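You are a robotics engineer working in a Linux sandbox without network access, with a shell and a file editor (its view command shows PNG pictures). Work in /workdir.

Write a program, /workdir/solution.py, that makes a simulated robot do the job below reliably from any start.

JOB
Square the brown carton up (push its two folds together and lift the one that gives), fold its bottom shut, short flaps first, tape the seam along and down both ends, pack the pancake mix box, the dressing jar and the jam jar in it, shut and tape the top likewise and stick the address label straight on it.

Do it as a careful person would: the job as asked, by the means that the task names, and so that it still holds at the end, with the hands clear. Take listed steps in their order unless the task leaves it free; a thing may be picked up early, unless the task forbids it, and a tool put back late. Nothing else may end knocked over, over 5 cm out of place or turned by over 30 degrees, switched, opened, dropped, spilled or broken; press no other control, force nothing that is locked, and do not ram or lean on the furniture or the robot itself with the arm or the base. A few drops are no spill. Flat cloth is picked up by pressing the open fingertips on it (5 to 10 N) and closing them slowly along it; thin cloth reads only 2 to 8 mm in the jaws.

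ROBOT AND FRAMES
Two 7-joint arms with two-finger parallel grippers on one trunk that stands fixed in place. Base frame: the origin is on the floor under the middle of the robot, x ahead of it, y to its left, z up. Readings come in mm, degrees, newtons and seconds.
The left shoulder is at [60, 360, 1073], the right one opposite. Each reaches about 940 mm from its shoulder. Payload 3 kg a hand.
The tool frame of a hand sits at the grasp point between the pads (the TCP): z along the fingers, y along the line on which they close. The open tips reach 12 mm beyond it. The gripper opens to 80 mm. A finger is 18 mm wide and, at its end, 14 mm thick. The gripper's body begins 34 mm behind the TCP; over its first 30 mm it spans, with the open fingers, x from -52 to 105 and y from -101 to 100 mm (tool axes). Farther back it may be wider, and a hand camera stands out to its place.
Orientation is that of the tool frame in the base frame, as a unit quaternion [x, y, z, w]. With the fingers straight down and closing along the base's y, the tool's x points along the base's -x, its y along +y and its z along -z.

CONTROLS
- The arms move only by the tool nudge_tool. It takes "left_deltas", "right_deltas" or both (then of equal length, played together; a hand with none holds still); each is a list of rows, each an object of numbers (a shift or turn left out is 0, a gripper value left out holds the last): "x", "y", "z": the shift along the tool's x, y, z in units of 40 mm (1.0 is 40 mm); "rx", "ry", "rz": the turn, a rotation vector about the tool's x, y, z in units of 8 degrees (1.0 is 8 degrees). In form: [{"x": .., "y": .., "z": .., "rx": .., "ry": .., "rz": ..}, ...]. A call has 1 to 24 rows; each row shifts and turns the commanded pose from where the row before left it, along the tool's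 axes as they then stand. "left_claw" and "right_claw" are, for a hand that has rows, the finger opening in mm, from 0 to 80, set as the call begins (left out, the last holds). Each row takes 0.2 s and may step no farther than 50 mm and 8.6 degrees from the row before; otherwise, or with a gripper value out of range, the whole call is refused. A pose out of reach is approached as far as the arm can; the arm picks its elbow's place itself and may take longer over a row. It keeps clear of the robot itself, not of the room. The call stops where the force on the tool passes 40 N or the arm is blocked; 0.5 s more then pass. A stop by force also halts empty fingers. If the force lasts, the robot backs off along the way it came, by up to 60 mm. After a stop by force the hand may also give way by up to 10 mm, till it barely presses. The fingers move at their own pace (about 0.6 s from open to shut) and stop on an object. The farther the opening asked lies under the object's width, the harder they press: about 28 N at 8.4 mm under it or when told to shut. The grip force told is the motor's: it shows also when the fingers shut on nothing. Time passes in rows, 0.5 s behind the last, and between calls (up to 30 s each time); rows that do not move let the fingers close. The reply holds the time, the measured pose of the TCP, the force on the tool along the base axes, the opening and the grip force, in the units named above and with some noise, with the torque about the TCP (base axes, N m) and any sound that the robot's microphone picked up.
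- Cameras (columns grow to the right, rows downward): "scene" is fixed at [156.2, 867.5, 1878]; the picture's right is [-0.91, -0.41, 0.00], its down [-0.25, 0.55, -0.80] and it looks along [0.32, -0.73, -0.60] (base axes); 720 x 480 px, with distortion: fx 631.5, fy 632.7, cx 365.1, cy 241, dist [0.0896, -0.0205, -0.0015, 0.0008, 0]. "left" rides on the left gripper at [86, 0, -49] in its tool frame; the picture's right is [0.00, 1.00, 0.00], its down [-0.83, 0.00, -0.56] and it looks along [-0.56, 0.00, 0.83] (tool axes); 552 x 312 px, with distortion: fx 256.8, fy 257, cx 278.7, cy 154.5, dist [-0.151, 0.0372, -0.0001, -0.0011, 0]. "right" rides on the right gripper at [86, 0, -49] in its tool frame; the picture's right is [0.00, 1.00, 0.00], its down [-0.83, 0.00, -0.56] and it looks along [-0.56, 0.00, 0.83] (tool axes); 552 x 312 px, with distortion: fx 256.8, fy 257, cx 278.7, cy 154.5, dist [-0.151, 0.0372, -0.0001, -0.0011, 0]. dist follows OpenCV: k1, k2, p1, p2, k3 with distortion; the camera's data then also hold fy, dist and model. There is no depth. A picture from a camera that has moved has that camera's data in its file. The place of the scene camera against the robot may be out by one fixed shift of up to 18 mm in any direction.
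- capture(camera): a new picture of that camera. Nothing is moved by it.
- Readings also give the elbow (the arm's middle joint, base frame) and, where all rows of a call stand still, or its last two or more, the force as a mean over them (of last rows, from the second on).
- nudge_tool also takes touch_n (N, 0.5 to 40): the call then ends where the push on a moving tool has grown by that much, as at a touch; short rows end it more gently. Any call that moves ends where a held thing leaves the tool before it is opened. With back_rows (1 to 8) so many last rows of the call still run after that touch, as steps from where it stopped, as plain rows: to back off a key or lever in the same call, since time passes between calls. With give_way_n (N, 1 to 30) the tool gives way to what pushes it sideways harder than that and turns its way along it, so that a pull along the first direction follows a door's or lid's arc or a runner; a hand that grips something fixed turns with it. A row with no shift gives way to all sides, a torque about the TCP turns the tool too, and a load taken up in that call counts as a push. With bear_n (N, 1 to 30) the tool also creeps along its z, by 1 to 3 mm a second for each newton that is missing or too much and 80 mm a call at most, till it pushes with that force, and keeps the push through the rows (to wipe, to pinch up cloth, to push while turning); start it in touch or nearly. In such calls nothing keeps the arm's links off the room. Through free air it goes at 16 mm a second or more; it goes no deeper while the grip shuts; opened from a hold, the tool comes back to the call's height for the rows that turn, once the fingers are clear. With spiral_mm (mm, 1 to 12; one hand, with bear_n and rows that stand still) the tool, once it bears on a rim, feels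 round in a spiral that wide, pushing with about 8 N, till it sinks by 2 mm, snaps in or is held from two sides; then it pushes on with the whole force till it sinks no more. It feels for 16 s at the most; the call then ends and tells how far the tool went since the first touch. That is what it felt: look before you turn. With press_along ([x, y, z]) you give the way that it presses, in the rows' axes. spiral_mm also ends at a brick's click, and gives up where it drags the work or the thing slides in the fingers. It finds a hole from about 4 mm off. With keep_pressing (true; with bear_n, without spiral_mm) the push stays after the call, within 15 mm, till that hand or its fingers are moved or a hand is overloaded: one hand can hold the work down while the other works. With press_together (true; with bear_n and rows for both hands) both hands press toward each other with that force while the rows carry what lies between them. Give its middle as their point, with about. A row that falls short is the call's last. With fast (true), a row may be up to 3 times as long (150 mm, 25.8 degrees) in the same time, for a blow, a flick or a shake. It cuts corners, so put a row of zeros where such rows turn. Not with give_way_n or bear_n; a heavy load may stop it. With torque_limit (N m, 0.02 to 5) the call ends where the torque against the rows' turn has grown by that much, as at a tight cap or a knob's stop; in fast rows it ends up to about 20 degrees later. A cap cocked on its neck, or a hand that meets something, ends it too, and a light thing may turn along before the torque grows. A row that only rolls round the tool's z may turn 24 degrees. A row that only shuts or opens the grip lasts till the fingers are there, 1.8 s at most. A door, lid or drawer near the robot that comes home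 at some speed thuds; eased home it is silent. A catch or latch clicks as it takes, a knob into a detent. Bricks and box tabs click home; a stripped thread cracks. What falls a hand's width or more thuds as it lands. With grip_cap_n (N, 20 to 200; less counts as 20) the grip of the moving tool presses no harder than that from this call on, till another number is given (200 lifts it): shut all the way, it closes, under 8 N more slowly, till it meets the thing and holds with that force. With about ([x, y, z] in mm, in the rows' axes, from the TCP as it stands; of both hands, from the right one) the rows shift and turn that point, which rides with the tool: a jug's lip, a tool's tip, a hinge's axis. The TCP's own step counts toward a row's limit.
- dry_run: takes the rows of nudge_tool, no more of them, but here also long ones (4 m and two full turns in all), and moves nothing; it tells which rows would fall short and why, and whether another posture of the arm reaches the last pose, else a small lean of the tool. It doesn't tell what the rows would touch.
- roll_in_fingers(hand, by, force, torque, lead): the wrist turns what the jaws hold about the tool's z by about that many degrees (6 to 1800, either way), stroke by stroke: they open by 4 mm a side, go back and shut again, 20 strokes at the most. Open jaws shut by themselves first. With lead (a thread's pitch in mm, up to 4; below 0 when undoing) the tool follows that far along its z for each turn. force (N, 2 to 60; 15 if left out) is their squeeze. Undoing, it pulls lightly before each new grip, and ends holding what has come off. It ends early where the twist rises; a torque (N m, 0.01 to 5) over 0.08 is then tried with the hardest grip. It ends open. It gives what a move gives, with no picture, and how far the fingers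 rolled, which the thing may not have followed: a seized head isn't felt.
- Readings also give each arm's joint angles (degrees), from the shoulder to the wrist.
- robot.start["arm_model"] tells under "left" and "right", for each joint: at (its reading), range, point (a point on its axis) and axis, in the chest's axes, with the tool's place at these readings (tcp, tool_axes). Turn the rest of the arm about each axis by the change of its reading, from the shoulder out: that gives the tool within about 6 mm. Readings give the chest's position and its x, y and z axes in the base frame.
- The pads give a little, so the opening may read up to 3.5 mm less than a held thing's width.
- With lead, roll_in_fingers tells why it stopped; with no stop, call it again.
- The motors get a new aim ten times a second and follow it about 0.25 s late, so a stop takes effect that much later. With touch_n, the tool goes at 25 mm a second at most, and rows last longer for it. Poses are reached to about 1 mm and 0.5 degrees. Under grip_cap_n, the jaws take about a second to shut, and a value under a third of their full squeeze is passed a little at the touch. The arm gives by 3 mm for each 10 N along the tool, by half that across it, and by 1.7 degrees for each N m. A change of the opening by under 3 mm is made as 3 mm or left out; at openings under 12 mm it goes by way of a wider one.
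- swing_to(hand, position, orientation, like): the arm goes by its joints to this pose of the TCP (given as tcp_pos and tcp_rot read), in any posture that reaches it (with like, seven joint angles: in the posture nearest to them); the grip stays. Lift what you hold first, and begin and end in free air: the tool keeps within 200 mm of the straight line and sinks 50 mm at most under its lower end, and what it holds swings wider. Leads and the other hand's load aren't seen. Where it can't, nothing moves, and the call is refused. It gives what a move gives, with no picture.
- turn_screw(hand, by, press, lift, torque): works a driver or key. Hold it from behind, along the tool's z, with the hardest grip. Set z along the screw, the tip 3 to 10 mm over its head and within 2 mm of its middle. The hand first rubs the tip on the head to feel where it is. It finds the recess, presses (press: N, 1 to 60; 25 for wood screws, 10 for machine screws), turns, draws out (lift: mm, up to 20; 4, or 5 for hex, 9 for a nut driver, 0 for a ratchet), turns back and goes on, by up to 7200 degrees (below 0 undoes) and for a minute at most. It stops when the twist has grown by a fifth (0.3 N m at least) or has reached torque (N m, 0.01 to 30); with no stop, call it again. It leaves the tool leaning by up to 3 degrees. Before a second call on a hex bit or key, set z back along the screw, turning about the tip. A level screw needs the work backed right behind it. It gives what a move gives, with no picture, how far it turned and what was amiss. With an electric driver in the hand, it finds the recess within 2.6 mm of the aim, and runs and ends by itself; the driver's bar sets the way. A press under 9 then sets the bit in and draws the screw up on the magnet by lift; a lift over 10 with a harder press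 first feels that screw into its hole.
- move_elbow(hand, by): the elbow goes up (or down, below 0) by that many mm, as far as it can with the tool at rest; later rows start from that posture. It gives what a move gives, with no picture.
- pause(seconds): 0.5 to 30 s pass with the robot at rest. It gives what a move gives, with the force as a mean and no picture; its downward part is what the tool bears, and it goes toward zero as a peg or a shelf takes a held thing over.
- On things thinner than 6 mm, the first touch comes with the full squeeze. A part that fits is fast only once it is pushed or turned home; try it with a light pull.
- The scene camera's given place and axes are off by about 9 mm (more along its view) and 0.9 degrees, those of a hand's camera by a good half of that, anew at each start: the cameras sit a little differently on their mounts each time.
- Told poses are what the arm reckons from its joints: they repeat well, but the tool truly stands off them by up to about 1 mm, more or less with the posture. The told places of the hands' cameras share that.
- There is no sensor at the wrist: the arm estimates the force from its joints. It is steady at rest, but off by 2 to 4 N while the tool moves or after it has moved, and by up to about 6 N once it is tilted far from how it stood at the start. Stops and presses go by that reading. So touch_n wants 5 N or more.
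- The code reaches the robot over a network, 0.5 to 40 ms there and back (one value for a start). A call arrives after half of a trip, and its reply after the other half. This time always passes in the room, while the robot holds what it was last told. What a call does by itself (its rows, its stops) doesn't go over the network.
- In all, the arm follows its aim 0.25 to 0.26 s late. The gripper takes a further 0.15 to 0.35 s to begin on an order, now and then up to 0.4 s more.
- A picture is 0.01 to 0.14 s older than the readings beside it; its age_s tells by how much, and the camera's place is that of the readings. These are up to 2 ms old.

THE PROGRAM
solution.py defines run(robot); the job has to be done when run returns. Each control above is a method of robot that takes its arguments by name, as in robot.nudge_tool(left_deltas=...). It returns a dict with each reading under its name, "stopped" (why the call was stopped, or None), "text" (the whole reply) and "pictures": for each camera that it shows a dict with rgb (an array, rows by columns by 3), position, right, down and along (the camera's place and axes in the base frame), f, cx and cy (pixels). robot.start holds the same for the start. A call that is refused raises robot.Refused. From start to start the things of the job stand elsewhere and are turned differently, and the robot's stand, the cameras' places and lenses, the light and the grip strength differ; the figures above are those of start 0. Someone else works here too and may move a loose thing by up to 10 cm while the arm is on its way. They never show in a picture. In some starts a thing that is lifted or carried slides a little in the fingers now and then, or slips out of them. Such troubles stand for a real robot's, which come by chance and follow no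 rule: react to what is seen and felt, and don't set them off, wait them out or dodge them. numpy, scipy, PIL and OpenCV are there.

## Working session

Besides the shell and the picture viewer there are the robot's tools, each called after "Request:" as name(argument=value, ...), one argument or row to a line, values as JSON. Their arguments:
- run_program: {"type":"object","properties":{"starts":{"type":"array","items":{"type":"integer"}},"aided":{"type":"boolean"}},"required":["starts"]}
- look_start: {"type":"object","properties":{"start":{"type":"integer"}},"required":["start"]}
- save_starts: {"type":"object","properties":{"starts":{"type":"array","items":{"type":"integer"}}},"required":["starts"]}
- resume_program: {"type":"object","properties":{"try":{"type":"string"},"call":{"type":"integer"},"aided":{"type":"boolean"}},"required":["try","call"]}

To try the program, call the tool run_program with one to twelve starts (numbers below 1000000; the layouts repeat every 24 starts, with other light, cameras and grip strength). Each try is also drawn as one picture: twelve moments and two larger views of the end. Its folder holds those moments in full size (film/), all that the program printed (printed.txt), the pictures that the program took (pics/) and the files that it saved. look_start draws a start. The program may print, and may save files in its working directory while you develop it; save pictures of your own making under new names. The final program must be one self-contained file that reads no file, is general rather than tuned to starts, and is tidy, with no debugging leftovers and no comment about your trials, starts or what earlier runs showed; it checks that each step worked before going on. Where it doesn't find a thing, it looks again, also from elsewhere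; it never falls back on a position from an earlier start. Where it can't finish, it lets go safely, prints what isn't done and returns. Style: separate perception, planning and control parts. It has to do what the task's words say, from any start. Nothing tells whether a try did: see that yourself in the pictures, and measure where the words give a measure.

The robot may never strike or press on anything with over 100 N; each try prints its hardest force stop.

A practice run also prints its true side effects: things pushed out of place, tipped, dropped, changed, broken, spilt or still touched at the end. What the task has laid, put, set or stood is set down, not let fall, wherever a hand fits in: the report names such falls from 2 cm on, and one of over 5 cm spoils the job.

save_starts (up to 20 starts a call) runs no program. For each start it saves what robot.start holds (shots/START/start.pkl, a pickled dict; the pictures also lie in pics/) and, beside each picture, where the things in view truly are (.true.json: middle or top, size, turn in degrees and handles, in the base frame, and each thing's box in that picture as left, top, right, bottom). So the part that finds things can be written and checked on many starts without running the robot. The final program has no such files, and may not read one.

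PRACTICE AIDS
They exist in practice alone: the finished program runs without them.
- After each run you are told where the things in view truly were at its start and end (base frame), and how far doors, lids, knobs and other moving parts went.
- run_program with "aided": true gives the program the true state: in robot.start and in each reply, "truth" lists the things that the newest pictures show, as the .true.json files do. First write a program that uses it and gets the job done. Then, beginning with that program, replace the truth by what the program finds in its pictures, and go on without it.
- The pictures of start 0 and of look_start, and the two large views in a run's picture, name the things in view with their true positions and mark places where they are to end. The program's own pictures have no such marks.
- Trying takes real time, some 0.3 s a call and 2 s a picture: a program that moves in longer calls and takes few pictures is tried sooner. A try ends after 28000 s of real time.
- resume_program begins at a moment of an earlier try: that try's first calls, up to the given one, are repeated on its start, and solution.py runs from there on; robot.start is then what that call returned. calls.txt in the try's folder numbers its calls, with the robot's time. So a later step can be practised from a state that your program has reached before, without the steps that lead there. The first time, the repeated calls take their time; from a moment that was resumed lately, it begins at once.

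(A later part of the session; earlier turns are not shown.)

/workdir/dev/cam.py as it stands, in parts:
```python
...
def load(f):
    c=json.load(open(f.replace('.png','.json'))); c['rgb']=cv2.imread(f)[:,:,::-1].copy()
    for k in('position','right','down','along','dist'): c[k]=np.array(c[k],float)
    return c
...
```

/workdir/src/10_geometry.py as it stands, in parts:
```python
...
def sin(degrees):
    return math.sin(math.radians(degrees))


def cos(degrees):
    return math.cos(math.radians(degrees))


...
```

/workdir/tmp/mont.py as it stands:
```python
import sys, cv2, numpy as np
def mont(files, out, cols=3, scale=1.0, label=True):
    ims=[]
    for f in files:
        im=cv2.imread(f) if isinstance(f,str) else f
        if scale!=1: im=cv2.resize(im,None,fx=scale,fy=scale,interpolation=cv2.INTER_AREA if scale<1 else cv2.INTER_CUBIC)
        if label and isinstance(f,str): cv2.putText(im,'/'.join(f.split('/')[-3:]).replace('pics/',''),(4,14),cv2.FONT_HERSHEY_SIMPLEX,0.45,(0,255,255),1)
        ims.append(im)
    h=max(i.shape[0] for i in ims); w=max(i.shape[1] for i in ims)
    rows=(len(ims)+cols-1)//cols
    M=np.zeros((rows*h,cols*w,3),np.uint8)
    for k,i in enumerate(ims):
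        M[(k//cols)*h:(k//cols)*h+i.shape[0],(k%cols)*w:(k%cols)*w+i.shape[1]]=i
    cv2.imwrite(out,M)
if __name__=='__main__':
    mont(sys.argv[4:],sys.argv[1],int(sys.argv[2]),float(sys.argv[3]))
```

View /workdir/start0/pics/000_scene.png

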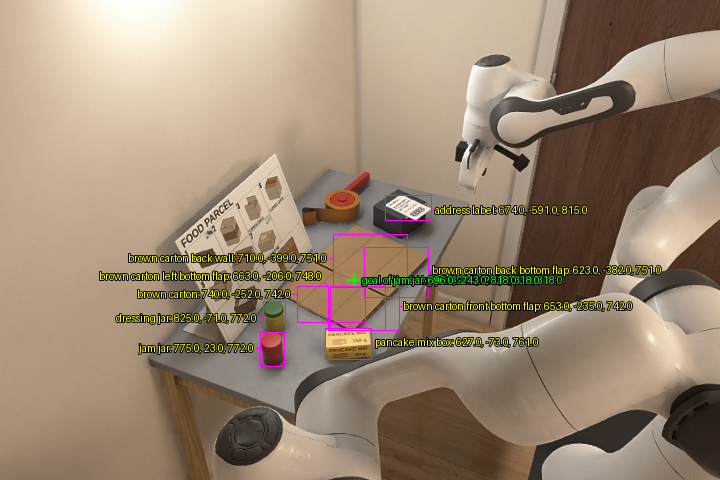

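```bash
cd /workdir; for r in 022 024 029 032; do echo "=== $r"; sed -n '/^def run/,$p' runs/${r}_start11/solution.py; done
```

```text
=== 022
def run(robot):
    b = Bot(robot)
    b.cmd = dict(left=left(70, 45, 80, 3), right=right(70, 80, 3))
    for a in [(78, 6, 54, 110, 1, 1), (88, 7, 63, 140, 1, 1), (90, 7, 63, 140, 1, 4)]:
        b.go(step=4, turn=2, **both(*a)); b.st(str(a), 'scene')
    L = b.cmd['left']
    b.move('left', L[0] + e * 8 - Z * 5, step=2); b.st('left out', 'scene')
    b.move('left', L[0] + e * 20 - Z * 5, step=2); b.st('left out', 'scene')
    b.move('left', L[0] + e * 120 + Z * 250)
    for phi, d in [(100, 3), (115, 2), (130, 1), (145, 0), (160, 0), (170, 0), (175, 0), (160, 0), (145, 0), (130, 0), (115, 0), (100, 0), (90, 0), (80, 0)]:
        b.move('right', *right(phi, 140, d), step=4); b.st('arc %d' % phi, 'scene')
    b.move('right', b.cmd['right'][0] - e * 20 + Z * 30); b.st('free', 'scene')
=== 024
def run(robot):
    b = Bot(robot); sync(b)
    b.move('right', [650, -600, 1100], DOWN)
    a = math.radians(-22); R = frame([math.cos(a), math.sin(a), 0], y=[0, 0, -1])
    p = A(519, -362, 895)
    flip = [(A(*pos), rot(Z, yaw) @ rot([0, 1, 0], a) @ R) for a, yaw, pos in [(5, 0, [519, -362, 940]), (30, 10, [530, -350, 1020]), (60, 35, [570, -320, 1060]), (90, 65, [640, -250, 1050]), (90, 90, [660, -220, 1030]), (90, 90, [660, -220, 1000]), (90, 90, [660, -220, 990]), (90, 90, [660, -220, 983])]]
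    enter(b, 'left', [(p + [-45, 0, 0], R), (p, R)] + flip, claw=30)
    b.move('left', p, R, step=8); b.grip('left', 0); show(b, 'grip')
    for f in flip:
        b.move('left', *f, step=15, turn=4); show(b, '')
    print(b.last['left_joint angles'])
=== 029
def run(robot):
    b = Bot(robot); sync(b)
    p, R = b.cmd['left']
    b.go(step=10, left=[(p + [0, 0, 8], R), (p + [-8, 50, 8], R), (p + [-8, 50, 0], R)]); b.grip('left', 30)
    b.move('left', p + [-8, 65, 60], R); b.move('left', [520, 50, 1100]); show(b, 'free')
    bx = truebox(b)
    for end in (1, -1):
        first = shortpose(bx, end, 0, 0)
        if end == 1: enter(b, 'right', [up(first, 30), first, shortpose(bx, 1, 110, 0), shortpose(bx, -1, 0, 0), shortpose(bx, -1, 110, 0)], claw=0)
        else: b.move('right', *up(first, 30))
        b.move('right', *up(first, 4), step=10); b.move('right', *up(first, -5), step=2); show(b, 'press')
        pr = lambda x: np.interp(x, [0, 20, 45, 90], [5, 5.5, 3.5, 2.5])
        b.go(step=5, right=[shortpose(bx, end, x, pr(x)) for x in range(5, 91, 5)]); show(b, 'fold 90')
        b.go(step=5, right=[shortpose(bx, end, x, pr(x)) for x in range(95, 111, 5)]); show(b, 'fold 110')
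        b.go(step=8, right=[shortpose(bx, end, x, 0) for x in (100, 90, 80, 70, 60, 50)] + [up(shortpose(bx, end, 50, 0), 60)]); show(b, 'rest')
    bx = truebox(b); R = lean(bx.ey, 28); hold = bx.at(0, 15, -1) - R @ A(-9, 0, 12), R
    b.move('right', *up(hold, 70), claw=80); b.move('right', *up(hold, -2), step=5); show(b, 'hold')
=== 032
def run(robot):
    b = Bot(robot); sync(b); b.cap()
    bx = truebox(b)
    P = lambda a, pr: longpose(bx, 1, a, pr, x=-85, out=35, back=35)
    first = P(0, 0)
    b.move('left', *up(first, 15))
    b.move('left', *up(first, 4), step=10); b.move('left', *up(first, -6), step=2); show(b, 'press')
    pr = lambda x: np.interp(x, [0, 20, 45, 90], [6, 7, 5, 3])
    for a in (15, 30, 45):
        b.go(step=5, left=[P(x, pr(x)) for x in (a - 10, a - 5, a)]); show(b, 'fold %d' % a)
    p, R = b.cmd['right']
    b.move('right', p - R[:, 2] * 25, step=5); show(b, 'holder up')
    b.move('right', p - R[:, 2] * 150); show(b, 'holder off')
    for a in (60, 75, 90):
        b.go(step=5, left=[P(x, pr(x)) for x in (a - 10, a - 5, a)]); show(b, 'fold %d' % a)
```

```bash
cd /workdir; for r in 033 034 035 036 039 042 043 044 ; do echo "=== $r"; sed -n '/^def run/,$p' runs/${r}_start11/solution.py; done
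```

```text
=== 033
def run(robot):
    b = Bot(robot); sync(b); b.cap()
    bx = truebox(b)
    P = lambda a, pr: longpose(bx, 1, a, pr, x=-85, out=35, back=35)
    b.go(step=8, left=[P(x, 0) for x in (80, 70, 60, 50, 40)] + [up(P(40, 0), 40)])
    b.move('left', [520, 0, 1100]); show(b, 'left off')
    bx = truebox(b)
    P = lambda a, pr: longpose(bx, -1, a, pr, x=0, out=30, back=5)
    first = P(0, 0)
    enter(b, 'right', [up(first, 40), first, P(45, 0), P(90, 0)], claw=0)
    b.move('right', *up(first, 4), step=10); b.move('right', *up(first, -7), step=2); show(b, 'press')
    pr = lambda x: np.interp(x, [0, 20, 45, 90], [7, 8, 5, 3])
    for a in (30, 60, 90):
        b.go(step=5, right=[P(x, pr(x)) for x in range(a - 25, a + 1, 5)]); show(b, 'fold %d' % a)
    b.go(step=8, right=[P(x, 0) for x in (80, 70, 60, 50, 40)] + [up(P(40, 0), 60)]); show(b, 'rest')
    b.move('right', [650, -480, 1100], DOWN, claw=44)
    b.look('right', A(720, -520, 1050), [890, -560, 760], [0, 1, 0])
    g, u, v = gun(b)
    hub = g + 37.5 * u + 12.5 * v; hub[2] = 793
    d = unit((hub - [60, -360, 0]) * [1, 1, 0]); side = A(-d[1], d[0], 0)
    R = frame(d * math.sin(0.5) - A(0, 0, math.cos(0.5)), y=side)
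    tip = R @ [9, 0, 12]
    b.move('right', hub - tip + [0, 0, 30], R)
    b.move('right', hub - tip + [0, 0, 4], R, step=10)
    b.move('right', hub - tip + [0, 0, -7], R, step=2); b.st('press')
    b.move('right', hub - tip + [-30, 70, -6], R, step=4)
    b.move('right', hub - tip + [-105, 140, -6], R, step=4); b.st('drag')
    b.move('right', hub - tip + [-105, 140, 160], R)
    b.look('right', A(700, -540, 1080), [820, -500, 760], [0, 1, 0])
    g, u, v = gun(b)
    p = g - 42 * u - 17 * v
    R = frame([0, 0, -1], x=-u)
    enter(b, 'right', [(p + [0, 0, 120], R), (p, R)], claw=50)
    b.move('right', p, R, step=10); b.st('at')
    b.grip('right', 0); b.st('grip')
    b.move('right', p + [0, 0, 60], R, step=15); b.move('right', p + [-20, -60, 320], R, step=25); b.st('lift', 'right'); gun(b); print(b.last['right_joint angles'])
=== 034
def run(robot):
    b = Bot(robot); sync(b); b.cap()
    bx = truebox(b)
    enter(b, 'left', [seampose(bx, -35, 90), seampose(bx, -35, 0)], claw=36)
    b.move('left', *seampose(bx, -35, 60), step=10); b.move('left', *seampose(bx, -35, 5), step=4); show(b, 'seam')
    for z in (0, -3, -6):
        b.move('left', *seampose(bx, -35, z), step=2); sync2 = b.take(robot.pause(seconds=0.5)); show(b, 'seam %d' % z)
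    bx = truebox(b); G = lambda *a: rollpose(bx, *a)
    path = [G(150, 30, 100), G(140, -45, 105), G(121, -45, 105), G(121, 12, 105), G(0, 14, 100), G(-108, 14, 80), G(-121, 0, 20), G(-121, -50, 30)]
    arm = arms(b)['right']; q = np.array(b.last['right_joint angles']); print(arm.track(q, [G(200, 20, 100)] + path))
    b.move('right', [720, -480, 1080], step=25, turn=5)
    b.move('right', *G(170, 40, 100), step=25, turn=5); show(b, 'gun')
    b.move('right', *G(135, -45, 105), step=10); show(b, 'near')
    for x in (123, 120, 117, 114):
        b.move('right', *G(x, -45, 105), step=2); b.take(robot.pause(seconds=0.5)); show(b, 'wall %d' % x)
    print(sorted(b.T))
=== 035
def run(robot):
    b = Bot(robot); sync(b); b.cap()
    b.cmd['left'] = (b.cmd['left'][0] - Z * 4, b.cmd['left'][1])
    bx = truebox(b); G = lambda *a: rollpose(bx, *a)
    p, R = b.cmd['right']
    b.go(step=25, turn=6, right=[([700, -540, 1050], R), ([700, -540, 1050], rot(Z, 90) @ R), ([740, -480, 1080], rot(Z, 175) @ R)]); print(b.last['right_joint angles'])
    b.move('right', *G(165, 0, 95), step=25, turn=5); show(b, 'gun'); print(b.last['right_joint angles'], b.last['right_elbow'])
    b.move('right', *G(135, -45, 100), step=10); show(b, 'near')
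    for x in (123, 120, 117, 114):
        b.move('right', *G(x, -45, 100), step=2); b.take(robot.pause(seconds=0.5)); show(b, 'wall %d' % x)
=== 036
def run(robot):
    b = Bot(robot); sync(b); b.cap()
    b.cmd['left'] = (b.cmd['left'][0] - Z * 4, b.cmd['left'][1])
    bx = truebox(b); G = lambda *a: rollpose(bx, *a)
    travel(b, 'right', [G(165, 0, 95), G(121, -45, 100)], via=[[700, -540, 1050], [740, -420, 1100]], step=25, turn=6)
    show(b, 'gun'); print(b.last['right_joint angles'], b.last['right_elbow'])
    b.move('right', *G(135, -45, 100), step=10); show(b, 'near')
    for x in (123, 120, 117, 114):
        b.move('right', *G(x, -45, 100), step=2); b.take(robot.pause(seconds=0.5)); show(b, 'wall %d' % x)
    for z in (-35, -20, 0):
        b.move('right', *G(115, z, 100), step=3); b.take(robot.pause(seconds=0.5)); show(b, 'up %d' % z)
    b.go(step=2, right=[G(108.5 + 8 * math.cos(a), 1 + 8 * math.sin(a), 100) for a in np.radians([20, 40, 60, 80, 90])]); show(b, 'corner')
    for x in (90, 60, 30):
        b.move('right', *G(x, 10, 100), step=3); b.take(robot.pause(seconds=0.5)); show(b, 'top %d' % x)
    print(sorted(n for n in b.T if 'carton' not in n))
=== 039
def run(robot):
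    b = Bot(robot); sync(b); b.cap()
    bx = Box((615.5, -208.5), 5, 918); G = lambda *a: rollpose(bx, *a)
    b.cmd['right'] = G(60, 12, 75)
    travel(b, 'left', [sidepose(bx, 20, 40), sidepose(bx, 20, 0)], via=[[560, -80, 1040]], claw=40)
    b.move('left', *sidepose(bx, 20, 5), step=10); b.move('left', *sidepose(bx, 20, -4), step=2)
    def s(tag): b.take(robot.pause(seconds=0.5)); b.cap(); t = b.T['brown carton']; print(tag, b.pose('right')[0], b.F('right'), b.last['right_width'], b.F('left'), t['centre'], t['yaw'], t['tilt'])
    s('held')
    for x, p in [(0, 65), (-60, 50), (-105, 35)]:
        b.move('right', *G(x, 12, p), step=5, turn=2); s('top %d' % x)
    b.go(step=3, turn=3, right=[G(-108.5 - r * math.cos(a), 1 + r * math.sin(a), p) for a, r, p in zip(np.radians([75, 55, 35, 15, 0]), (12, 12, 12, 12, 12), (28, 18, 8, -5, -15))]); s('corner')
    for z in (-25, -50):
        b.move('right', *G(-120, z, -15), step=3); s('down %d' % z)
    for p in (10, 25, 40, 55):
        b.move('right', *G(-120, -50, p), step=8, turn=3); s('tilt %d' % p)
    b.move('right', *G(-150, -50, 55), step=3); s('off')
=== 042
def run(robot):
    b = Bot(robot); sync(b); b.cap()
    bx = Box((615.5, -208.5), 5, 918); G = lambda *a: rollpose(bx, *a)
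    b.cmd['right'] = G(-105, 12, 35); b.cmd['left'] = sidepose(bx, 20, -4)
    b.move('left', *sidepose(bx, 20, -9), step=2)
    def s(tag): b.take(robot.pause(seconds=0.5)); b.cap(); t = b.T['brown carton']; print(tag, b.pose('right')[0], b.F('right'), b.last['right_width'], b.F('left'), t['centre'], t['yaw'], t['tilt'])
    s('held')
    b.go(step=3, turn=3, right=[G(-108.5 - r * math.cos(a), 1 + r * math.sin(a), p) for a, r, p in zip(np.radians([75, 55, 35, 15, 0]), (12, 12, 12, 11, 10), (28, 18, 8, -5, -15))]); s('corner')
    for z in (-10, -20, -30, -40, -50, -60):
        b.move('right', *G(-117, z, -15), step=3); s('down %d' % z)
    for p in (25, 35, 40, 45, 50):
        b.move('right', *G(-121, -55, p), step=8, turn=3); s('tilt %d' % p)
    b.move('right', *G(-150, -55, 50), step=3); s('off')
=== 043
def run(robot):
    b = Bot(robot)
    b.move('right', [520, -615, 900], frame([0.3, 0, -1], x=[-1, 0, 0])); b.cap('right')
    L = np.array(b.T['address label']['centre']); print(b.T['address label'], b.T.get('label feeder'))
    travel(b, 'left', [(A(560, -230, 900), frame([0.3, -0.75, -1], x=[0, 1, 0]))], via=[[500, 100, 1050]])
    b.look('left', A(600, -330, 850), [650, -615, 815], [-1, 0, 0]) if 0 else None
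    e = L + [-57, 0, 0]; a = math.radians(30)
    R = frame([math.cos(a), 0, -math.sin(a)], x=[0, -1, 0])
    def s(tag): b.cap('left'); b.cap(); t = b.T['address label']; print(tag, b.pose('right')[0], b.F('right'), b.last['right_width'], t['centre'], t['yaw'], t['tilt'], t['size'], t['foot_top_z'])
    p = e + [6, 0, 0]
    travel(b, 'right', [(p - R[:, 2] * 40, R), (p, R)], via=[[520, -615, 900]], claw=30); s('pre')
    b.move('right', p, R, step=5); s('at')
    b.grip('right', 0); s('grip')
    for d in [(0, 0, 10), (0, 0, 25), (5, 0, 50), (10, 0, 80), (10, 0, 130)]:
        b.move('right', p + d, R, step=5); s(str(d))
=== 044
def run(robot):
    b = Bot(robot); sync(b); b.cap()
    bx = truebox(b); G = lambda *a: rollpose(bx, *a)
    b.move('right', *G(-135, -55, 55), step=5)
    for x in (-127, -125, -123, -121):
        rep = b.move('right', *G(x, -55, 55), step=2); print(x, b.F('right'))
        if 'snap' in rep['text']: break
    b.move('right', *G(-160, -50, 55), step=5)
    p, R = b.cmd['left']; b.move('left', p + [0, 30, 60]); b.move('left', [500, 100, 1100])
    Rg = frame([0, 0, -1], x=-rot(Z, 95)[:, 0]); pg = A(841.5, -518, 769)
    travel(b, 'right', [(pg + [0, 0, 150], Rg), (pg, Rg)], via=[[500, -480, 1100], [720, -560, 1050]], step=25, turn=6)
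    b.move('right', pg + [0, 0, 8], step=15); b.move('right', pg, step=2); b.st('down'); b.grip('right', 50); b.move('right', pg + [0, 0, 120], claw=44)
    travel(b, 'right', [(A(720, -540, 1000), frame([0.2, 0, -1], x=[-1, 0, 0]))]); b.cap('right')
    g, u, v = gun(b)
    hub = g + 37.5 * u + 12.5 * v; hub[2] = 793; goal = A(904.5, -568.5, 793)
    R = frame([math.sin(0.5), -0.1, -math.cos(0.5)], x=[-1, 0.2, 0]); tip = R @ [9, 0, 12]
    b.move('right', hub - tip + [0, 0, 30], R); b.move('right', hub - tip + [0, 0, -7], R, step=3)
    b.move('right', goal - tip + [0, 0, -6], R, step=4); b.move('right', goal - tip + [-40, 0, 100], R)
    b.move('right', [700, -520, 1020]); b.cap('right'); gun(b); b.cap()
    bx = truebox(b); c = bx.at(0, 0, -40); ex, ey = bx.ex, bx.ey
    def both(c, ex, ang, press):
        ey = np.cross(Z, ex)
        return dict(left=[sqpose(c + ey * 78.5, ey, ex, ang, press)], right=[sqpose(c - ey * 78.5, -ey, ex, ang, press)])
    for h, side in (('left', 1), ('right', -1)):
        travel(b, h, [up(both(c, ex, 0, -30)[h][0], 40), both(c, ex, 0, 0)[h][0], up(both(c, ex, 45, 0)[h][0], 50), both(c, ex, 90, 0)[h][0]], via=[c + ey * side * 170 - ex * 60 + Z * 170], claw=40)
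    b.go(step=10, **both(c, ex, 0, -4)); b.go(step=2, **both(c, ex, 0, 4)); show(b, 'squeezed'); print(b.last['left_joint angles'], b.last['right_joint angles'], b.last['left_elbow'])
    X = A(1, 0, 0)
    for ang, cc, e in [(0, c + Z * 20, ex), (15, A(640, -240, 925), ex), (45, A(680, -280, 925), X), (75, A(700, -290, 885), X), (90, A(700, -290, 860), X), (90, A(700, -290, 848), X)]:
        b.go(step=8, turn=3, **both(cc, e, ang, 4)); show(b, 'turn %d' % ang)
```

```bash
cd /workdir; for r in 045 046 047 048 051; do echo "=== $r"; sed -n '/^def run/,$p' runs/${r}_start11/solution.py; done; cat runs/048_start11/printed.txt | cut -c1-220 | tail -50
```

```text
=== 045
def run(robot):
    b = Bot(robot); sync(b); b.cap()
    bx = truebox(b); c = bx.at(0, 0, -52); ex, ey = bx.ex, bx.ey
    def both(c, ex, ang, press):
        ey = np.cross(Z, ex)
        return dict(left=[sqpose(c + ey * 78.5, ey, ex, ang + 35, press)], right=[sqpose(c - ey * 78.5, -ey, ex, ang + 35, press)])
    X = rot(Z, -10)[:, 0]
    seq = [(0, c + Z * 15, ex), (15, A(640, -240, 905), ex), (45, A(670, -250, 920), X), (75, A(680, -250, 890), X), (90, A(680, -250, 860), X), (90, A(680, -250, 848), X)]
    for h, side in (('right', -1), ('left', 1)):
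        p, R = both(c, ex, 0, -60)[h][0]
        enter2(b, h, [(p, R), both(c, ex, 0, 0)[h][0]] + [both(cc, e, a, 0)[h][0] for a, cc, e in seq], (p + Z * 120, R), claw=40)
    b.go(step=20, **both(c + Z * 20, ex, 0, -30))
    b.go(step=10, **both(c, ex, 0, -4)); b.go(step=2, **both(c, ex, 0, 4)); show(b, 'squeezed'); print(b.last['left_joint angles'], b.last['right_joint angles'], b.last['left_elbow'])
    for ang, cc, e in seq:
        b.go(step=8, turn=3, **both(cc, e, ang, 4))
        if ang in (15, 45, 90): show(b, 'turn %d' % ang)
    print(b.last['left_joint angles'], b.last['right_joint angles'])
    c = A(680, -250, 848)
    b.go(step=3, **both(c, X, 90, -15)); show(b, 'off')
    b.go(step=10, turn=6, **both(c, X, 45, -15)); b.go(step=10, turn=6, **both(c, X, 0, -15))
    c = c - X * 15
    b.go(step=5, **both(c, X, 0, -4)); b.go(step=2, **both(c, X, 0, 4)); show(b, 'squeezed')
    for ang, z in [(0, 860), (20, 880), (45, 875), (70, 845), (90, 820), (90, 811)]:
        b.go(step=8, turn=3, **both(A(670, -250, z), X, ang, 4))
        if ang in (45, 90): show(b, 'turn %d' % ang)
    b.go(step=3, **both(A(670, -250, 811), X, 90, -15)); show(b, 'off')
=== 046
def run(robot):
    b = Bot(robot); sync(b); b.cap()
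    bx = truebox(b); c = bx.at(0, 0, -52); ex, ey = bx.ex, bx.ey
    def both(c, ex, ang, press):
        ey = np.cross(Z, ex)
        return dict(left=[sqpose(c + ey * 78.5, ey, ex, 75, press, 50)], right=[sqpose(c - ey * 78.5, -ey, ex, ang + 35, press)])
    X = rot(Z, -10)[:, 0]
    seq = [(0, c + Z * 15, ex), (15, A(640, -240, 905), ex), (45, A(670, -250, 920), X), (75, A(680, -250, 890), X), (90, A(680, -250, 860), X), (90, A(680, -250, 848), X)]
    b.grip('right', 60)
    for h, side in (('left', 1),):
        p, R = both(c, ex, 0, -60)[h][0]
        enter2(b, h, [(p, R), both(c, ex, 0, 0)[h][0]] + [both(cc, e, a, 0)[h][0] for a, cc, e in seq], (p + Z * 120, R), claw=0)
    b.go(step=20, **both(c + Z * 20, ex, 0, -30))
    b.go(step=10, **both(c, ex, 0, -4)); b.go(step=2, **both(c, ex, 0, 4)); show(b, 'squeezed'); print(b.last['left_joint angles'], b.last['right_joint angles'], b.last['left_elbow'])
    for ang, cc, e in seq:
        b.go(step=8, turn=3, **both(cc, e, ang, 4))
        if ang in (15, 45, 90): show(b, 'turn %d' % ang)
    print(b.last['left_joint angles'], b.last['right_joint angles'])
    c = A(680, -250, 848)
    b.go(step=3, **both(c, X, 90, -15)); show(b, 'off')
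    b.go(step=10, turn=6, **both(c, X, 45, -15)); b.go(step=10, turn=6, **both(c, X, 0, -15))
    c = c - X * 10
    b.go(step=5, **both(c, X, 0, -4)); b.go(step=2, **both(c, X, 0, 4)); show(b, 'squeezed')
    for ang, z in [(0, 860), (20, 880), (45, 875), (70, 845), (90, 815), (90, 804)]:
        b.go(step=8, turn=3, **both(A(670, -250, z), X, ang, 4))
        if ang in (45, 90): show(b, 'turn %d' % ang)
    b.go(step=3, **both(A(670, -250, 804), X, 90, -15)); show(b, 'off')
=== 047
def run(robot):
    b = Bot(robot); sync(b); b.cap()
    bx = upbox(b)
    both = lambda a, lam, r=64: dict(left=[spreadpose(bx, 1, a, lam, r)], right=[spreadpose(bx, -1, a, lam, r)])
    b.go(left=[(b.cmd['left'][0] + bx.ey * 40 + Z * 170, None)], right=[(b.cmd['right'][0] - bx.ey * 40 + Z * 170, None)])
    for h in H:
        travel(b, h, [both(-10, 22, 105)[h][0], both(-10, 22)[h][0], both(60, 15)[h][0], both(120, 8)[h][0]], claw=50)
    b.go(step=8, **both(-14, 22)); show(b, 'in')
    prev = 0
    for top in (30, 60, 90, 110, 130):
        lam = lambda a: np.interp(a, [0, 40, 90], [22, 20, 8])
        W = [both(a, lam(a)) for a in range(prev, top + 1, 10)]
        b.go(step=8, **{h: [w[h][0] for w in W] for h in H}); show(b, 'spread %d' % top); prev = top
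    W = [both(a, lam(a)) for a in range(130, 29, -10)]
    b.go(step=8, **{h: [w[h][0] for w in W] for h in H}); show(b, 'off')
    b.take(robot.pause(seconds=20)); show(b, 'later')
=== 048
def run(robot):
    b = Bot(robot); sync(b); b.cap()
    bx = upbox(b)
    RL, RR = camlean(-bx.ex, -18), camlean(-bx.ex, -3)
    both = lambda a, r=58: dict(left=[endpose(bx, -1, a, RL, r)], right=[endpose(bx, 1, a, RR, r)])
    b.go(**{h: [up(b.cmd[h], 70)] for h in H})
    for h in ('right', 'left'):
        travel(b, h, [both(-8, 115)[h][0], both(-8)[h][0], both(60)[h][0]], claw=50)
    b.go(step=8, **both(-12)); show(b, 'in')
    W = [both(a) for a in range(0, 61, 10)]
    b.go(step=8, **{h: [w[h][0] for w in W] for h in H}); show(b, 'spread')
    b.go(step=8, **both(15)); b.go(**both(10, 130)); show(b, 'off')
    b.move('left', [430, 250, 1100])
    b.cap(); T = b.T
    t = T['pancake mix box']; a = math.radians(t['yaw']); c = A(*t['centre']); u = A(math.cos(a), math.sin(a), 0)
    if u[1] < 0: u = -u
    R = camlean(u, 8); p = A(c[0], c[1], 782 + 3)
    travel(b, 'right', [(p + Z * 200, R), (p, R)], via=[b.cmd['right'][0] + Z * 50], claw=76); b.move('right', p, step=20); b.grip('right', 40); b.st('grip')
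    b.move('right', p + Z * 220); b.take(robot.pause(seconds=0.5)); b.st('up')
    R = camlean(bx.ey, 8); p = bx.at(0, -8, 797 - 843)
    b.move('right', p + Z * 200, R); b.move('right', p + Z * 40, step=20); b.st('above'); b.move('right', p, step=5); show(b, 'down'); b.cap('right')
    b.grip('right', 66); b.move('right', p + Z * 180, step=20); show(b, 'out')
    for name, end in (('dressing jar', 1), ('jam jar', -1)):
        c = A(*T[name]['centre']); R = camlean(A(60, -360, c[2]) - c, -8); p = A(c[0], c[1], 805 + 1)
        travel(b, 'right', [(p + Z * 190, R), (p, R)], claw=76); b.move('right', p, step=20); b.grip('right', 0); b.st('grip')
        b.move('right', p + Z * 210); b.take(robot.pause(seconds=0.5)); b.st('up')
        R = camlean(-end * bx.ex, -8); p = bx.at(end * 62, 0, 822 - 843)
        travel(b, 'right', [(p + Z * 190, R), (p, R)]); b.move('right', p + Z * 15, step=20); b.st('above'); b.move('right', p, step=3); show(b, 'down'); b.cap('right')
        b.grip('right', 66); b.move('right', p + Z * 180, step=20); show(b, 'out')
    b.cap('right')
=== 051
def run(robot):
    d = Dev(robot); b, m = d.body, d.mover
    m.reach('right', [Pose([480, -480, 1100], DOWN)]); d.cap(); rim = d.rim(); pass
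    d.room.things['carton'] = [block((-145, 145), (-155, 155), (-104, 76)).placed(rim)]
    for name, end in (('dressing jar', 1), ('jam jar', -1)):
        c = vec(779, -50, 806) if end > 0 else vec(723, 80, 806)
        grasp = Pose(c, leaning(m.arms['right'].shoulder - c, -8))
        m.reach('right', [grasp.raised(90), grasp], claw=76); b.go('right', grasp, step=20); b.grip('right', 0); d.st('grip')
        b.go('right', grasp.raised(100)); b.rest(); d.st('up'); m.loads['right'] = np.array([[0, 0, 15, 30], [0, 0, 45, 33.]])
        put = Pose(rim.at(end * 62, 0, -21), leaning(-end * rim.x, -8))
        m.reach('right', [put.raised(180), put], ['carton']); b.go('right', put.raised(15), step=20); d.st('above'); b.go('right', put, step=3); d.show('down'); print(b.joints('right'))
        b.grip('right', 66); m.loads['right'] = np.zeros((0, 4)); b.go('right', put.raised(140), step=20); d.show('out', 'right'); print(d.T.get(name))
    m.reach('right', [Pose([480, -480, 1100], DOWN)]); d.cap(); rim = d.rim()
    sides = dict(left=1, right=-1)
    both = lambda angles: {h: [under(rim, s, a, 35) for a in angles] for h, s in sides.items()}
    for h, s in sides.items():
        first = under(rim, s, -80, 35).moved(s * rim.y * 12)
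        m.reach(h, [first.raised(90).moved(s * rim.y * 15), first] + both(range(-70, 50, 20))[h], ['carton'], claw=50); b.go(h, first.moved(s * rim.y * 10), step=15); b.go(h, first, step=5)
    b.move(both(range(-80, -39, 10)), step=6); d.show('-40')
    prev = -40
    for top in (0, 20, 40, 60):
        b.move(both(range(prev, top + 1, 10)), step=6); d.show('at %d' % top)
        prev = top - 70; b.move(both(range(top, prev - 1, -10)), step=10); d.show('rest')
  box [ 669.3 -249.4  843. ] -10.0
  travel right 90 50
  travel left -90 41
  miss left [80.9 69.4 12.2] [44.3, 47.7, -9.4, 64.0, 22.9, 58.8, -52.7]
  miss left [84.6 68.5 69.1] [44.4, 47.7, -9.4, 64.0, 22.9, 58.8, -52.8]
  miss right [-3.8  0.1 53.4] [-41.0, 54.5, 68.2, 89.6, -54.7, 70.6, 46.5]
in t540 L [ 667.2 -165.6  979.5] F[ 0.2  1.3 -2. ] w50.2 R [ 747.6 -263.8  961.1] F[-0.8  0.2 -0.5] w49.9
      [656.0, -325.0, 792.0] 170.0 90  bbf=90 btf=-68 bw=90 fbf=90 ftf=-68 lbf=90 lw=90 rbf=90 rtf=1 rw=90
spread t547 L [ 521.6 -223.6  884.2] F[ 1.6 -1.8  1.6] w50.2 R [ 813.9 -274.4  881.7] F[-2.3  0.2  2.5] w49.9
      [657.0, -326.0, 792.0] 170.0 90  bbf=90 btf=-68 bw=90 fbf=90 ftf=-68 lbf=90 ltf=-59 lw=90 rbf=90 rtf=-60 rw=90
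off t550 L [ 548.2 -228.4  981.5] F[-0.9 -1.3 -1.9] w50.2 R [ 785.9 -269.9  979. ] F[0.  1.4 1.9] w49.9
      [657.0, -326.0, 792.0] 170.0 90  bbf=90 btf=-68 bw=90 fbf=90 ftf=-68 lbf=90 ltf=-27 lw=90 rbf=90 rtf=-28 rw=90
  travel right -284 7
grip t566 L [ 427.9  247.7 1102.5] F[-1.  -1.4 -1. ] w50.2 R [578.2  10.6 786.4] F[-0.4 -0.7  1.2] w53.6
up t569 L [ 427.9  247.7 1102.5] F[-1.2 -1.  -1.2] w50.2 R [ 578.3    9.6 1006.2] F[-1.3  0.6  0.4] w53.6
  miss right [-6.  12.8 52. ] [-58.0, 98.8, 96.3, 109.3, -92.2, 91.7, -208.7]
above t573 L [ 428.   247.7 1102.5] F[-1.5 -1.3 -1.6] w50.2 R [ 661.9 -244.5  889. ] F[ 0.2  1.4 -1.6] w53.6
  miss right [-4.1  9.  53.3] [-58.8, 99.2, 91.8, 109.3, -94.4, 87.6, -209.0]
down t575 L [ 428.   247.6 1102.5] F[-1.7 -1.  -1.7] w50.2 R [ 663.8 -248.3  850.3] F[ 0.1 -0.7 -1. ] w53.6
      [657.0, -326.0, 792.0] 170.0 90  bbf=90 btf=-68 bw=90 fbf=90 ftf=-68 lbf=90 ltf=-27 lw=90 rtf=-28 rw=90
out t578 L [ 428.   247.7 1102.5] F[-1.1 -1.3 -1.6] w50.2 R [ 667.5 -257.4  977.7] F[-0.4  0.   0.4] w65.6
      [657.0, -326.0, 792.0] 170.0 90  bbf=90 btf=-68 bw=90 ftf=-68 lbf=90 ltf=-27 lw=90 rbf=90 rtf=-28 rw=90
Traceback (most recent call last):
  File "solution.py", line 302, in run
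    c = A(*T[name]['centre']); R = camlean(A(60, -360, c[2]) - c, -8); p = A(c[0], c[1], 805 + 1)
           ~^^^^^^
KeyError: 'dressing jar'
```

```bash
cd /workdir; cat > tmp/lay.py <<'E'
import json,glob,numpy as np,math,pickle
for s in range(24):
    T={}
    for f in glob.glob(f'shots/{s}/pics/*true.json'):
        d=json.load(open(f)); d=d if isinstance(d,list) else d.get('things',[])
        for t in d: T[t['name']]=t
    L=T.get('address label')
    if L is None: print(s,'no label'); continue
    a=math.radians(L['yaw']+90); R=np.array([[math.cos(a),-math.sin(a)],[math.sin(a),math.cos(a)]])
    loc=lambda n: ((np.array(T[n]['centre'][:2])-L['centre'][:2])@R+[687,-615]).round().astype(int).tolist()+[round((T[n]['yaw']-L['yaw']-90+180)%360-180)] if n in T else None
    print(s,L['centre'][:2],L['yaw']+90,'|',*[loc(n) for n in('brown carton','pancake mix box','dressing jar','jam jar')],[ (n,loc(n)) for n in T if n in('tape gun','label feeder') or 'leaf' in n])
E
python3 tmp/lay.py; cat tmp/p.sh; tail -30 runs/051_start11/printed.txt | cut -c1-200
```

```text
0 [674.0, -591.0] -17.0 | [651, -272, -84] [491, -133, -133] [679, -74, 85] [604, 2, 13] []
1 [657.0, -616.0] 14.0 | [758, -289, -95] [788, -58, -88] [923, -54, -60] [885, -132, -122] []
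2 [688.0, -606.0] 9.0 | [712, -281, -82] [847, -7, 172] [857, -106, 43] [703, -82, -171] [('label feeder', [712, -615, -90])]
3 [715.0, -578.0] -7.0 | None [537, -21, 68] [583, -123, 87] [719, -87, 25] [('label feeder', [713, -615, -90])]
4 [922.0, -452.0] 32.0 | [603, -266, -81] [487, 35, -89] [519, -89, -106] [683, 22, -23] []
5 [646.0, -572.0] -4.0 | [699, -283, -98] [652, -79, 108] [807, -114, 125] [770, 51, 160] [('label feeder', [713, -615, -90])]
6 [910.0, -423.0] 63.0 | [764, -279, -106] [793, -85, -90] [913, -16, -98] [916, -133, -106] [('leaflet', [1066, -271, -107])]
7 [687.0, -615.0] 0.0 | [707, -255, -90] [638, 47, -108] [617, -99, -44] [784, 63, 93] [('label feeder', [713, -615, -90])]
8 [687.0, -615.0] 0.0 | [707, -255, -90] [601, -49, 147] [758, -20, -17] [836, 36, 50] [('label feeder', [713, -615, -90]), ('leaflet', [971, -120, -90])]
9 [687.0, -615.0] 0.0 | [707, -255, -90] [657, -83, -139] [826, 21, 108] [693, 88, 3] []
10 [661.0, -644.0] 21.0 | [836, -282, -83] [897, 44, -29] [1029, -123, 3] [992, -14, 33] []
11 [687.0, -615.0] 0.0 | [707, -255, -90] [578, 11, 94] [779, -50, 37] [723, 80, -146] []
12 [688.0, -590.0] 2.0 | [671, -254, -93] [631, -75, -2] [824, -63, 120] [651, 14, -78] [('label feeder', [713, -615, -90])]
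13 [899.0, -417.0] 35.0 | [618, -287, -73] [548, -94, 55] [664, -103, -37] [647, 27, -14] [('leaflet', [844, -121, -73])]
14 [687.0, -615.0] 0.0 | None [665, 72, -45] [810, -85, 26] [774, 36, -124] []
15 [693.0, -642.0] -16.0 | [578, -284, -64] [471, 36, 103] [566, 56, 43] [614, -20, 90] [('label feeder', [713, -615, -90]), ('leaflet', [782, -83, -78])]
16 [651.0, -586.0] -27.0 | [546, -277, -54] [561, -35, 129] [383, -107, 2] [478, -91, 175] [('label feeder', [713, -615, -90])]
17 [687.0, -615.0] 0.0 | [707, -255, -90] [634, 26, 146] [829, -26, 117] [788, 70, -89] [('label feeder', [713, -615, -90])]
18 [637.0, -576.0] -7.0 | [669, -247, -71] [594, -50, -72] [779, -72, 100] [692, -19, 147] [('label feeder', [713, -615, -90])]
19 [731.0, -594.0] 19.0 | [762, -297, -93] [945, -35, 34] [812, -133, 8] [811, -51, 164] [('label feeder', [713, -616, -90]), ('leaflet', [1068, -245, -109])]
20 [731.0, -588.0] -29.0 | [451, -326, -52] [366, -177, 32] [292, -88, 26] [463, -1, -86] []
21 [628.0, -643.0] -25.0 | None [459, 35, 115] [553, 120, -117] [578, -37, 34] [('label feeder', [713, -615, -90])]
22 [662.0, -632.0] 8.0 | [759, -264, -106] [773, -12, 85] [900, -25, -123] [910, 64, -77] [('leaflet', [1033, -158, -91])]
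23 [687.0, -615.0] 0.0 | [707, -255, -90] [690, 32, 149] [742, -115, -94] [789, 54, 6] []
#!/bin/bash
d=$(ls -d /workdir/runs/* | tail -1); echo $d; grep -v '^ *$' $d/printed.txt | cut -c1-${2:-200} | head -${1:-20}; tail -1 $d/calls.txt
Traceback (most recent call last):
  File "solution.py", line 573, in run
    m.reach('right', [grasp.raised(90), grasp], claw=76); b.go('right', grasp, step=20); b.grip('right', 0); d.st('grip')
    ~~~~~~~^^^^^^^^^^^^^^^^^^^^^^^^^^^^^^^^^^^^^^^^^^^^^
  File "solution.py", line 525, in reach
    raise Trouble('the %s hand finds no way there' % hand)
<run_path>.Trouble: the right hand finds no way there
```

```bash
cd /workdir; sed -n '/^def run/,$p' runs/005_start0/solution.py; ls runs/005_start0/pics runs/005_start0; for d in runs/005_*; do echo $d $(cut -c1-250 $d/printed.txt | head -5); done; cat runs/005_start0/pics/$(ls runs/005_start0/pics | grep json | head -1)
```

```text
def run(robot):
    b = Bot(robot)
    T = {t['name']: t for t in robot.start['truth']}
    lab = np.array(T['address label']['centre'])
    d = unit((lab - [60, -360, 0]) * [1, 1, 0]); side = np.array([-d[1], d[0], 0])
    eye = np.array([60, -360, 1130]) + d * 560
    r = b.look('right', eye, eye + d * 300 - [0, 0, 390], side)
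    json.dump(r['truth'], open('truth.json', 'w'))
runs/005_start0:
calls.txt
film
film.png
pics
printed.txt
solution.py
truth.json

runs/005_start0/pics:
000_left.json
000_left.png
000_right.json
000_right.png
000_scene.json
000_scene.png
002_right.json
002_right.png
runs/005_start0 look right [ 667. -588. 1086.] err [-0.5 0.3 0.1] [-12.0, 15.4, -9.8, 96.9, 3.0, 64.8, -1.9]
runs/005_start1 look right [ 656. -616. 1086.] err [-0. 0.1 0.5] [-15.9, 15.2, -8.2, 97.1, 2.3, 64.5, -1.6]
runs/005_start10 look right [ 646. -637. 1086.] err [-0.4 -0.6 -0.1] [-14.6, 15.5, -12.1, 97.0, 3.8, 64.6, -2.5]
runs/005_start12 look right [ 669. -583. 1086.] err [ 0.1 -0.5 0.3] [-12.5, 15.4, -8.6, 96.9, 2.7, 64.7, -1.6]
runs/005_start13 look right [ 707. -404. 1086.] err [0.2 0.5 0.6] [-1.6, 15.4, -2.6, 96.6, 1.0, 65.0, -0.8]
runs/005_start15 look right [ 653. -624. 1086.] err [0.5 0.1 0.2] [-22.0, 15.4, -2.3, 96.7, 0.8, 64.7, -0.5]
runs/005_start16 look right [ 666. -592. 1086.] err [ 0.1 -0.5 0.1] [-12.9, 15.4, -9.0, 97.0, 2.5, 64.6, -1.5]
runs/005_start2 look right [ 664. -597. 1086.] err [-0.4 1.4 0.4] [-11.0, 15.2, -11.5, 97.3, 3.3, 64.4, -2.1]
runs/005_start3 look right [ 675. -565. 1086.] err [-1.2 -0.5 1.2] [-17.3, 15.0, -1.2, 97.2, 0.1, 64.6, -0.4]
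runs/005_start4 look right [ 705. -429. 1086.] err [-0.1 0.2 0.9] [-6.2, 15.2, 0.1, 96.9, 0.1, 64.8, -0.2]
runs/005_start5 look right [ 670. -581. 1086.] err [ 0.2 -0.2 -0.3] [-13.2, 15.5, -7.5, 96.7, 2.1, 64.8, -1.3]
runs/005_start6 look right [ 707. -408. 1086.] err [-0.7 -0.2 1.4] [-2.8, 15.1, -1.7, 97.0, 0.5, 64.8, -0.2]
{"position": [348.8, 547.6, 1084.9], "right": [0.0003, 1.0, -0.0006], "down": [0.8259, 0.0001, 0.5638], "along": [0.5638, -0.0007, -0.8259], "f": 256.8, "cx": 278.7, "cy": 154.5, "fy": 257.0, "dist": [-0.151, 0.0372, -0.0001, -0.0011, 0], "model": "radial", "age_s": 0.088}
```

```bash
cd /workdir; python3 - <<'E'
import json,glob,numpy as np,math
for s in (0,1,2,3,4,5,6,10,12,13,15,16):
    T={t['name']:t for t in json.load(open(f'runs/005_start{s}/truth.json'))}
    g=T.get('tape gun'); f=T.get('label feeder'); l=T.get('leaflet')
    if g:
        a=math.radians(g['yaw']); u=np.array([math.cos(a),math.sin(a)]); v=np.array([-u[1],u[0]]); hub=np.array(g['centre'][:2])+37.5*u+12.5*v
        print(s,'gun',g['centre'][:2],g['yaw'],'hub dist %.0f'%np.linalg.norm(hub-[60,-360]),'feeder',f and (f['centre'],f['yaw'],f['size']),'leaf',l and (l['centre'],l['yaw']))
    else: print(s,list(T))
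E
python3 tmp/mont.py tmp/m.png 3 0.9 runs/005_start{0,1,2,3,5,10,12,15,16}/pics/002_right.png
```

```text
0 ['brown carton', 'pancake mix box', 'brown carton inside', 'dressing jar', 'jam jar', 'address label', 'label feeder', 'brown carton right wall', 'red tape gun', 'brown carton back wall', 'brown carton back bottom flap', 'brown carton back top flap']
1 ['brown carton', 'pancake mix box', 'brown carton inside', 'dressing jar', 'jam jar', 'address label', 'label feeder', 'brown carton back wall', 'brown carton back bottom flap', 'brown carton back top flap', 'red tape gun', 'brown carton left bottom flap', 'brown carton left wall', 'brown carton front bottom flap']
2 ['brown carton', 'pancake mix box', 'brown carton inside', 'dressing jar', 'jam jar', 'address label', 'label feeder', 'brown carton right bottom flap', 'brown carton left wall', 'brown carton back bottom flap', 'brown carton left bottom flap', 'brown carton back wall', 'brown carton left top flap', 'brown carton front bottom flap', 'brown carton front top flap', 'brown carton back top flap']
3 ['pancake mix box', 'brown carton inside', 'dressing jar', 'jam jar', 'address label', 'label feeder', 'brown carton right wall', 'brown carton right top flap', 'brown carton back wall', 'brown carton right bottom flap', 'brown carton back top flap', 'brown carton back bottom flap', 'red tape gun']
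4 ['brown carton', 'pancake mix box', 'brown carton inside', 'dressing jar', 'jam jar', 'address label', 'brown carton back bottom flap', 'brown carton right bottom flap', 'brown carton back wall', 'brown carton right wall', 'label feeder', 'brown carton back top flap', 'brown carton front bottom flap', 'brown carton right top flap', 'brown carton left bottom flap', 'brown carton left wall']
5 ['brown carton', 'pancake mix box', 'brown carton inside', 'dressing jar', 'jam jar', 'address label', 'label feeder', 'brown carton right wall', 'brown carton back top flap', 'brown carton back wall', 'brown carton right bottom flap', 'brown carton back bottom flap', 'brown carton left bottom flap', 'red tape gun', 'brown carton front bottom flap']
6 ['brown carton', 'pancake mix box', 'brown carton inside', 'dressing jar', 'jam jar', 'address label', 'leaflet', 'brown carton back bottom flap', 'brown carton right bottom flap', 'brown carton back wall', 'brown carton right wall', 'label feeder', 'brown carton left top flap', 'brown carton front bottom flap', 'brown carton back top flap', 'brown carton left bottom flap']
10 ['brown carton', 'pancake mix box', 'brown carton inside', 'dressing jar', 'jam jar', 'address label', 'label feeder', 'brown carton back bottom flap', 'brown carton back wall', 'red tape gun']
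12 ['brown carton', 'pancake mix box', 'brown carton inside', 'dressing jar', 'jam jar', 'address label', 'label feeder', 'brown carton left bottom flap', 'brown carton right wall', 'brown carton right top flap', 'brown carton back wall', 'brown carton front bottom flap', 'brown carton back top flap', 'brown carton left wall', 'brown carton back bottom flap', 'red tape gun']
13 ['brown carton', 'pancake mix box', 'brown carton inside', 'dressing jar', 'jam jar', 'address label', 'leaflet', 'brown carton back bottom flap', 'brown carton right bottom flap', 'brown carton left top flap', 'brown carton left wall', 'brown carton back wall', 'brown carton front top flap', 'label feeder', 'brown carton left bottom flap', 'brown carton front bottom flap']
15 ['brown carton', 'pancake mix box', 'brown carton inside', 'dressing jar', 'jam jar', 'address label', 'label feeder', 'brown carton back bottom flap', 'brown carton back wall', 'brown carton back top flap', 'red tape gun', 'leaflet', 'brown carton left wall', 'brown carton left bottom flap']
16 ['brown carton', 'pancake mix box', 'brown carton inside', 'dressing jar', 'jam jar', 'address label', 'label feeder', 'brown carton right bottom flap', 'red tape gun', 'brown carton back bottom flap', 'brown carton back wall', 'brown carton back top flap']
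```

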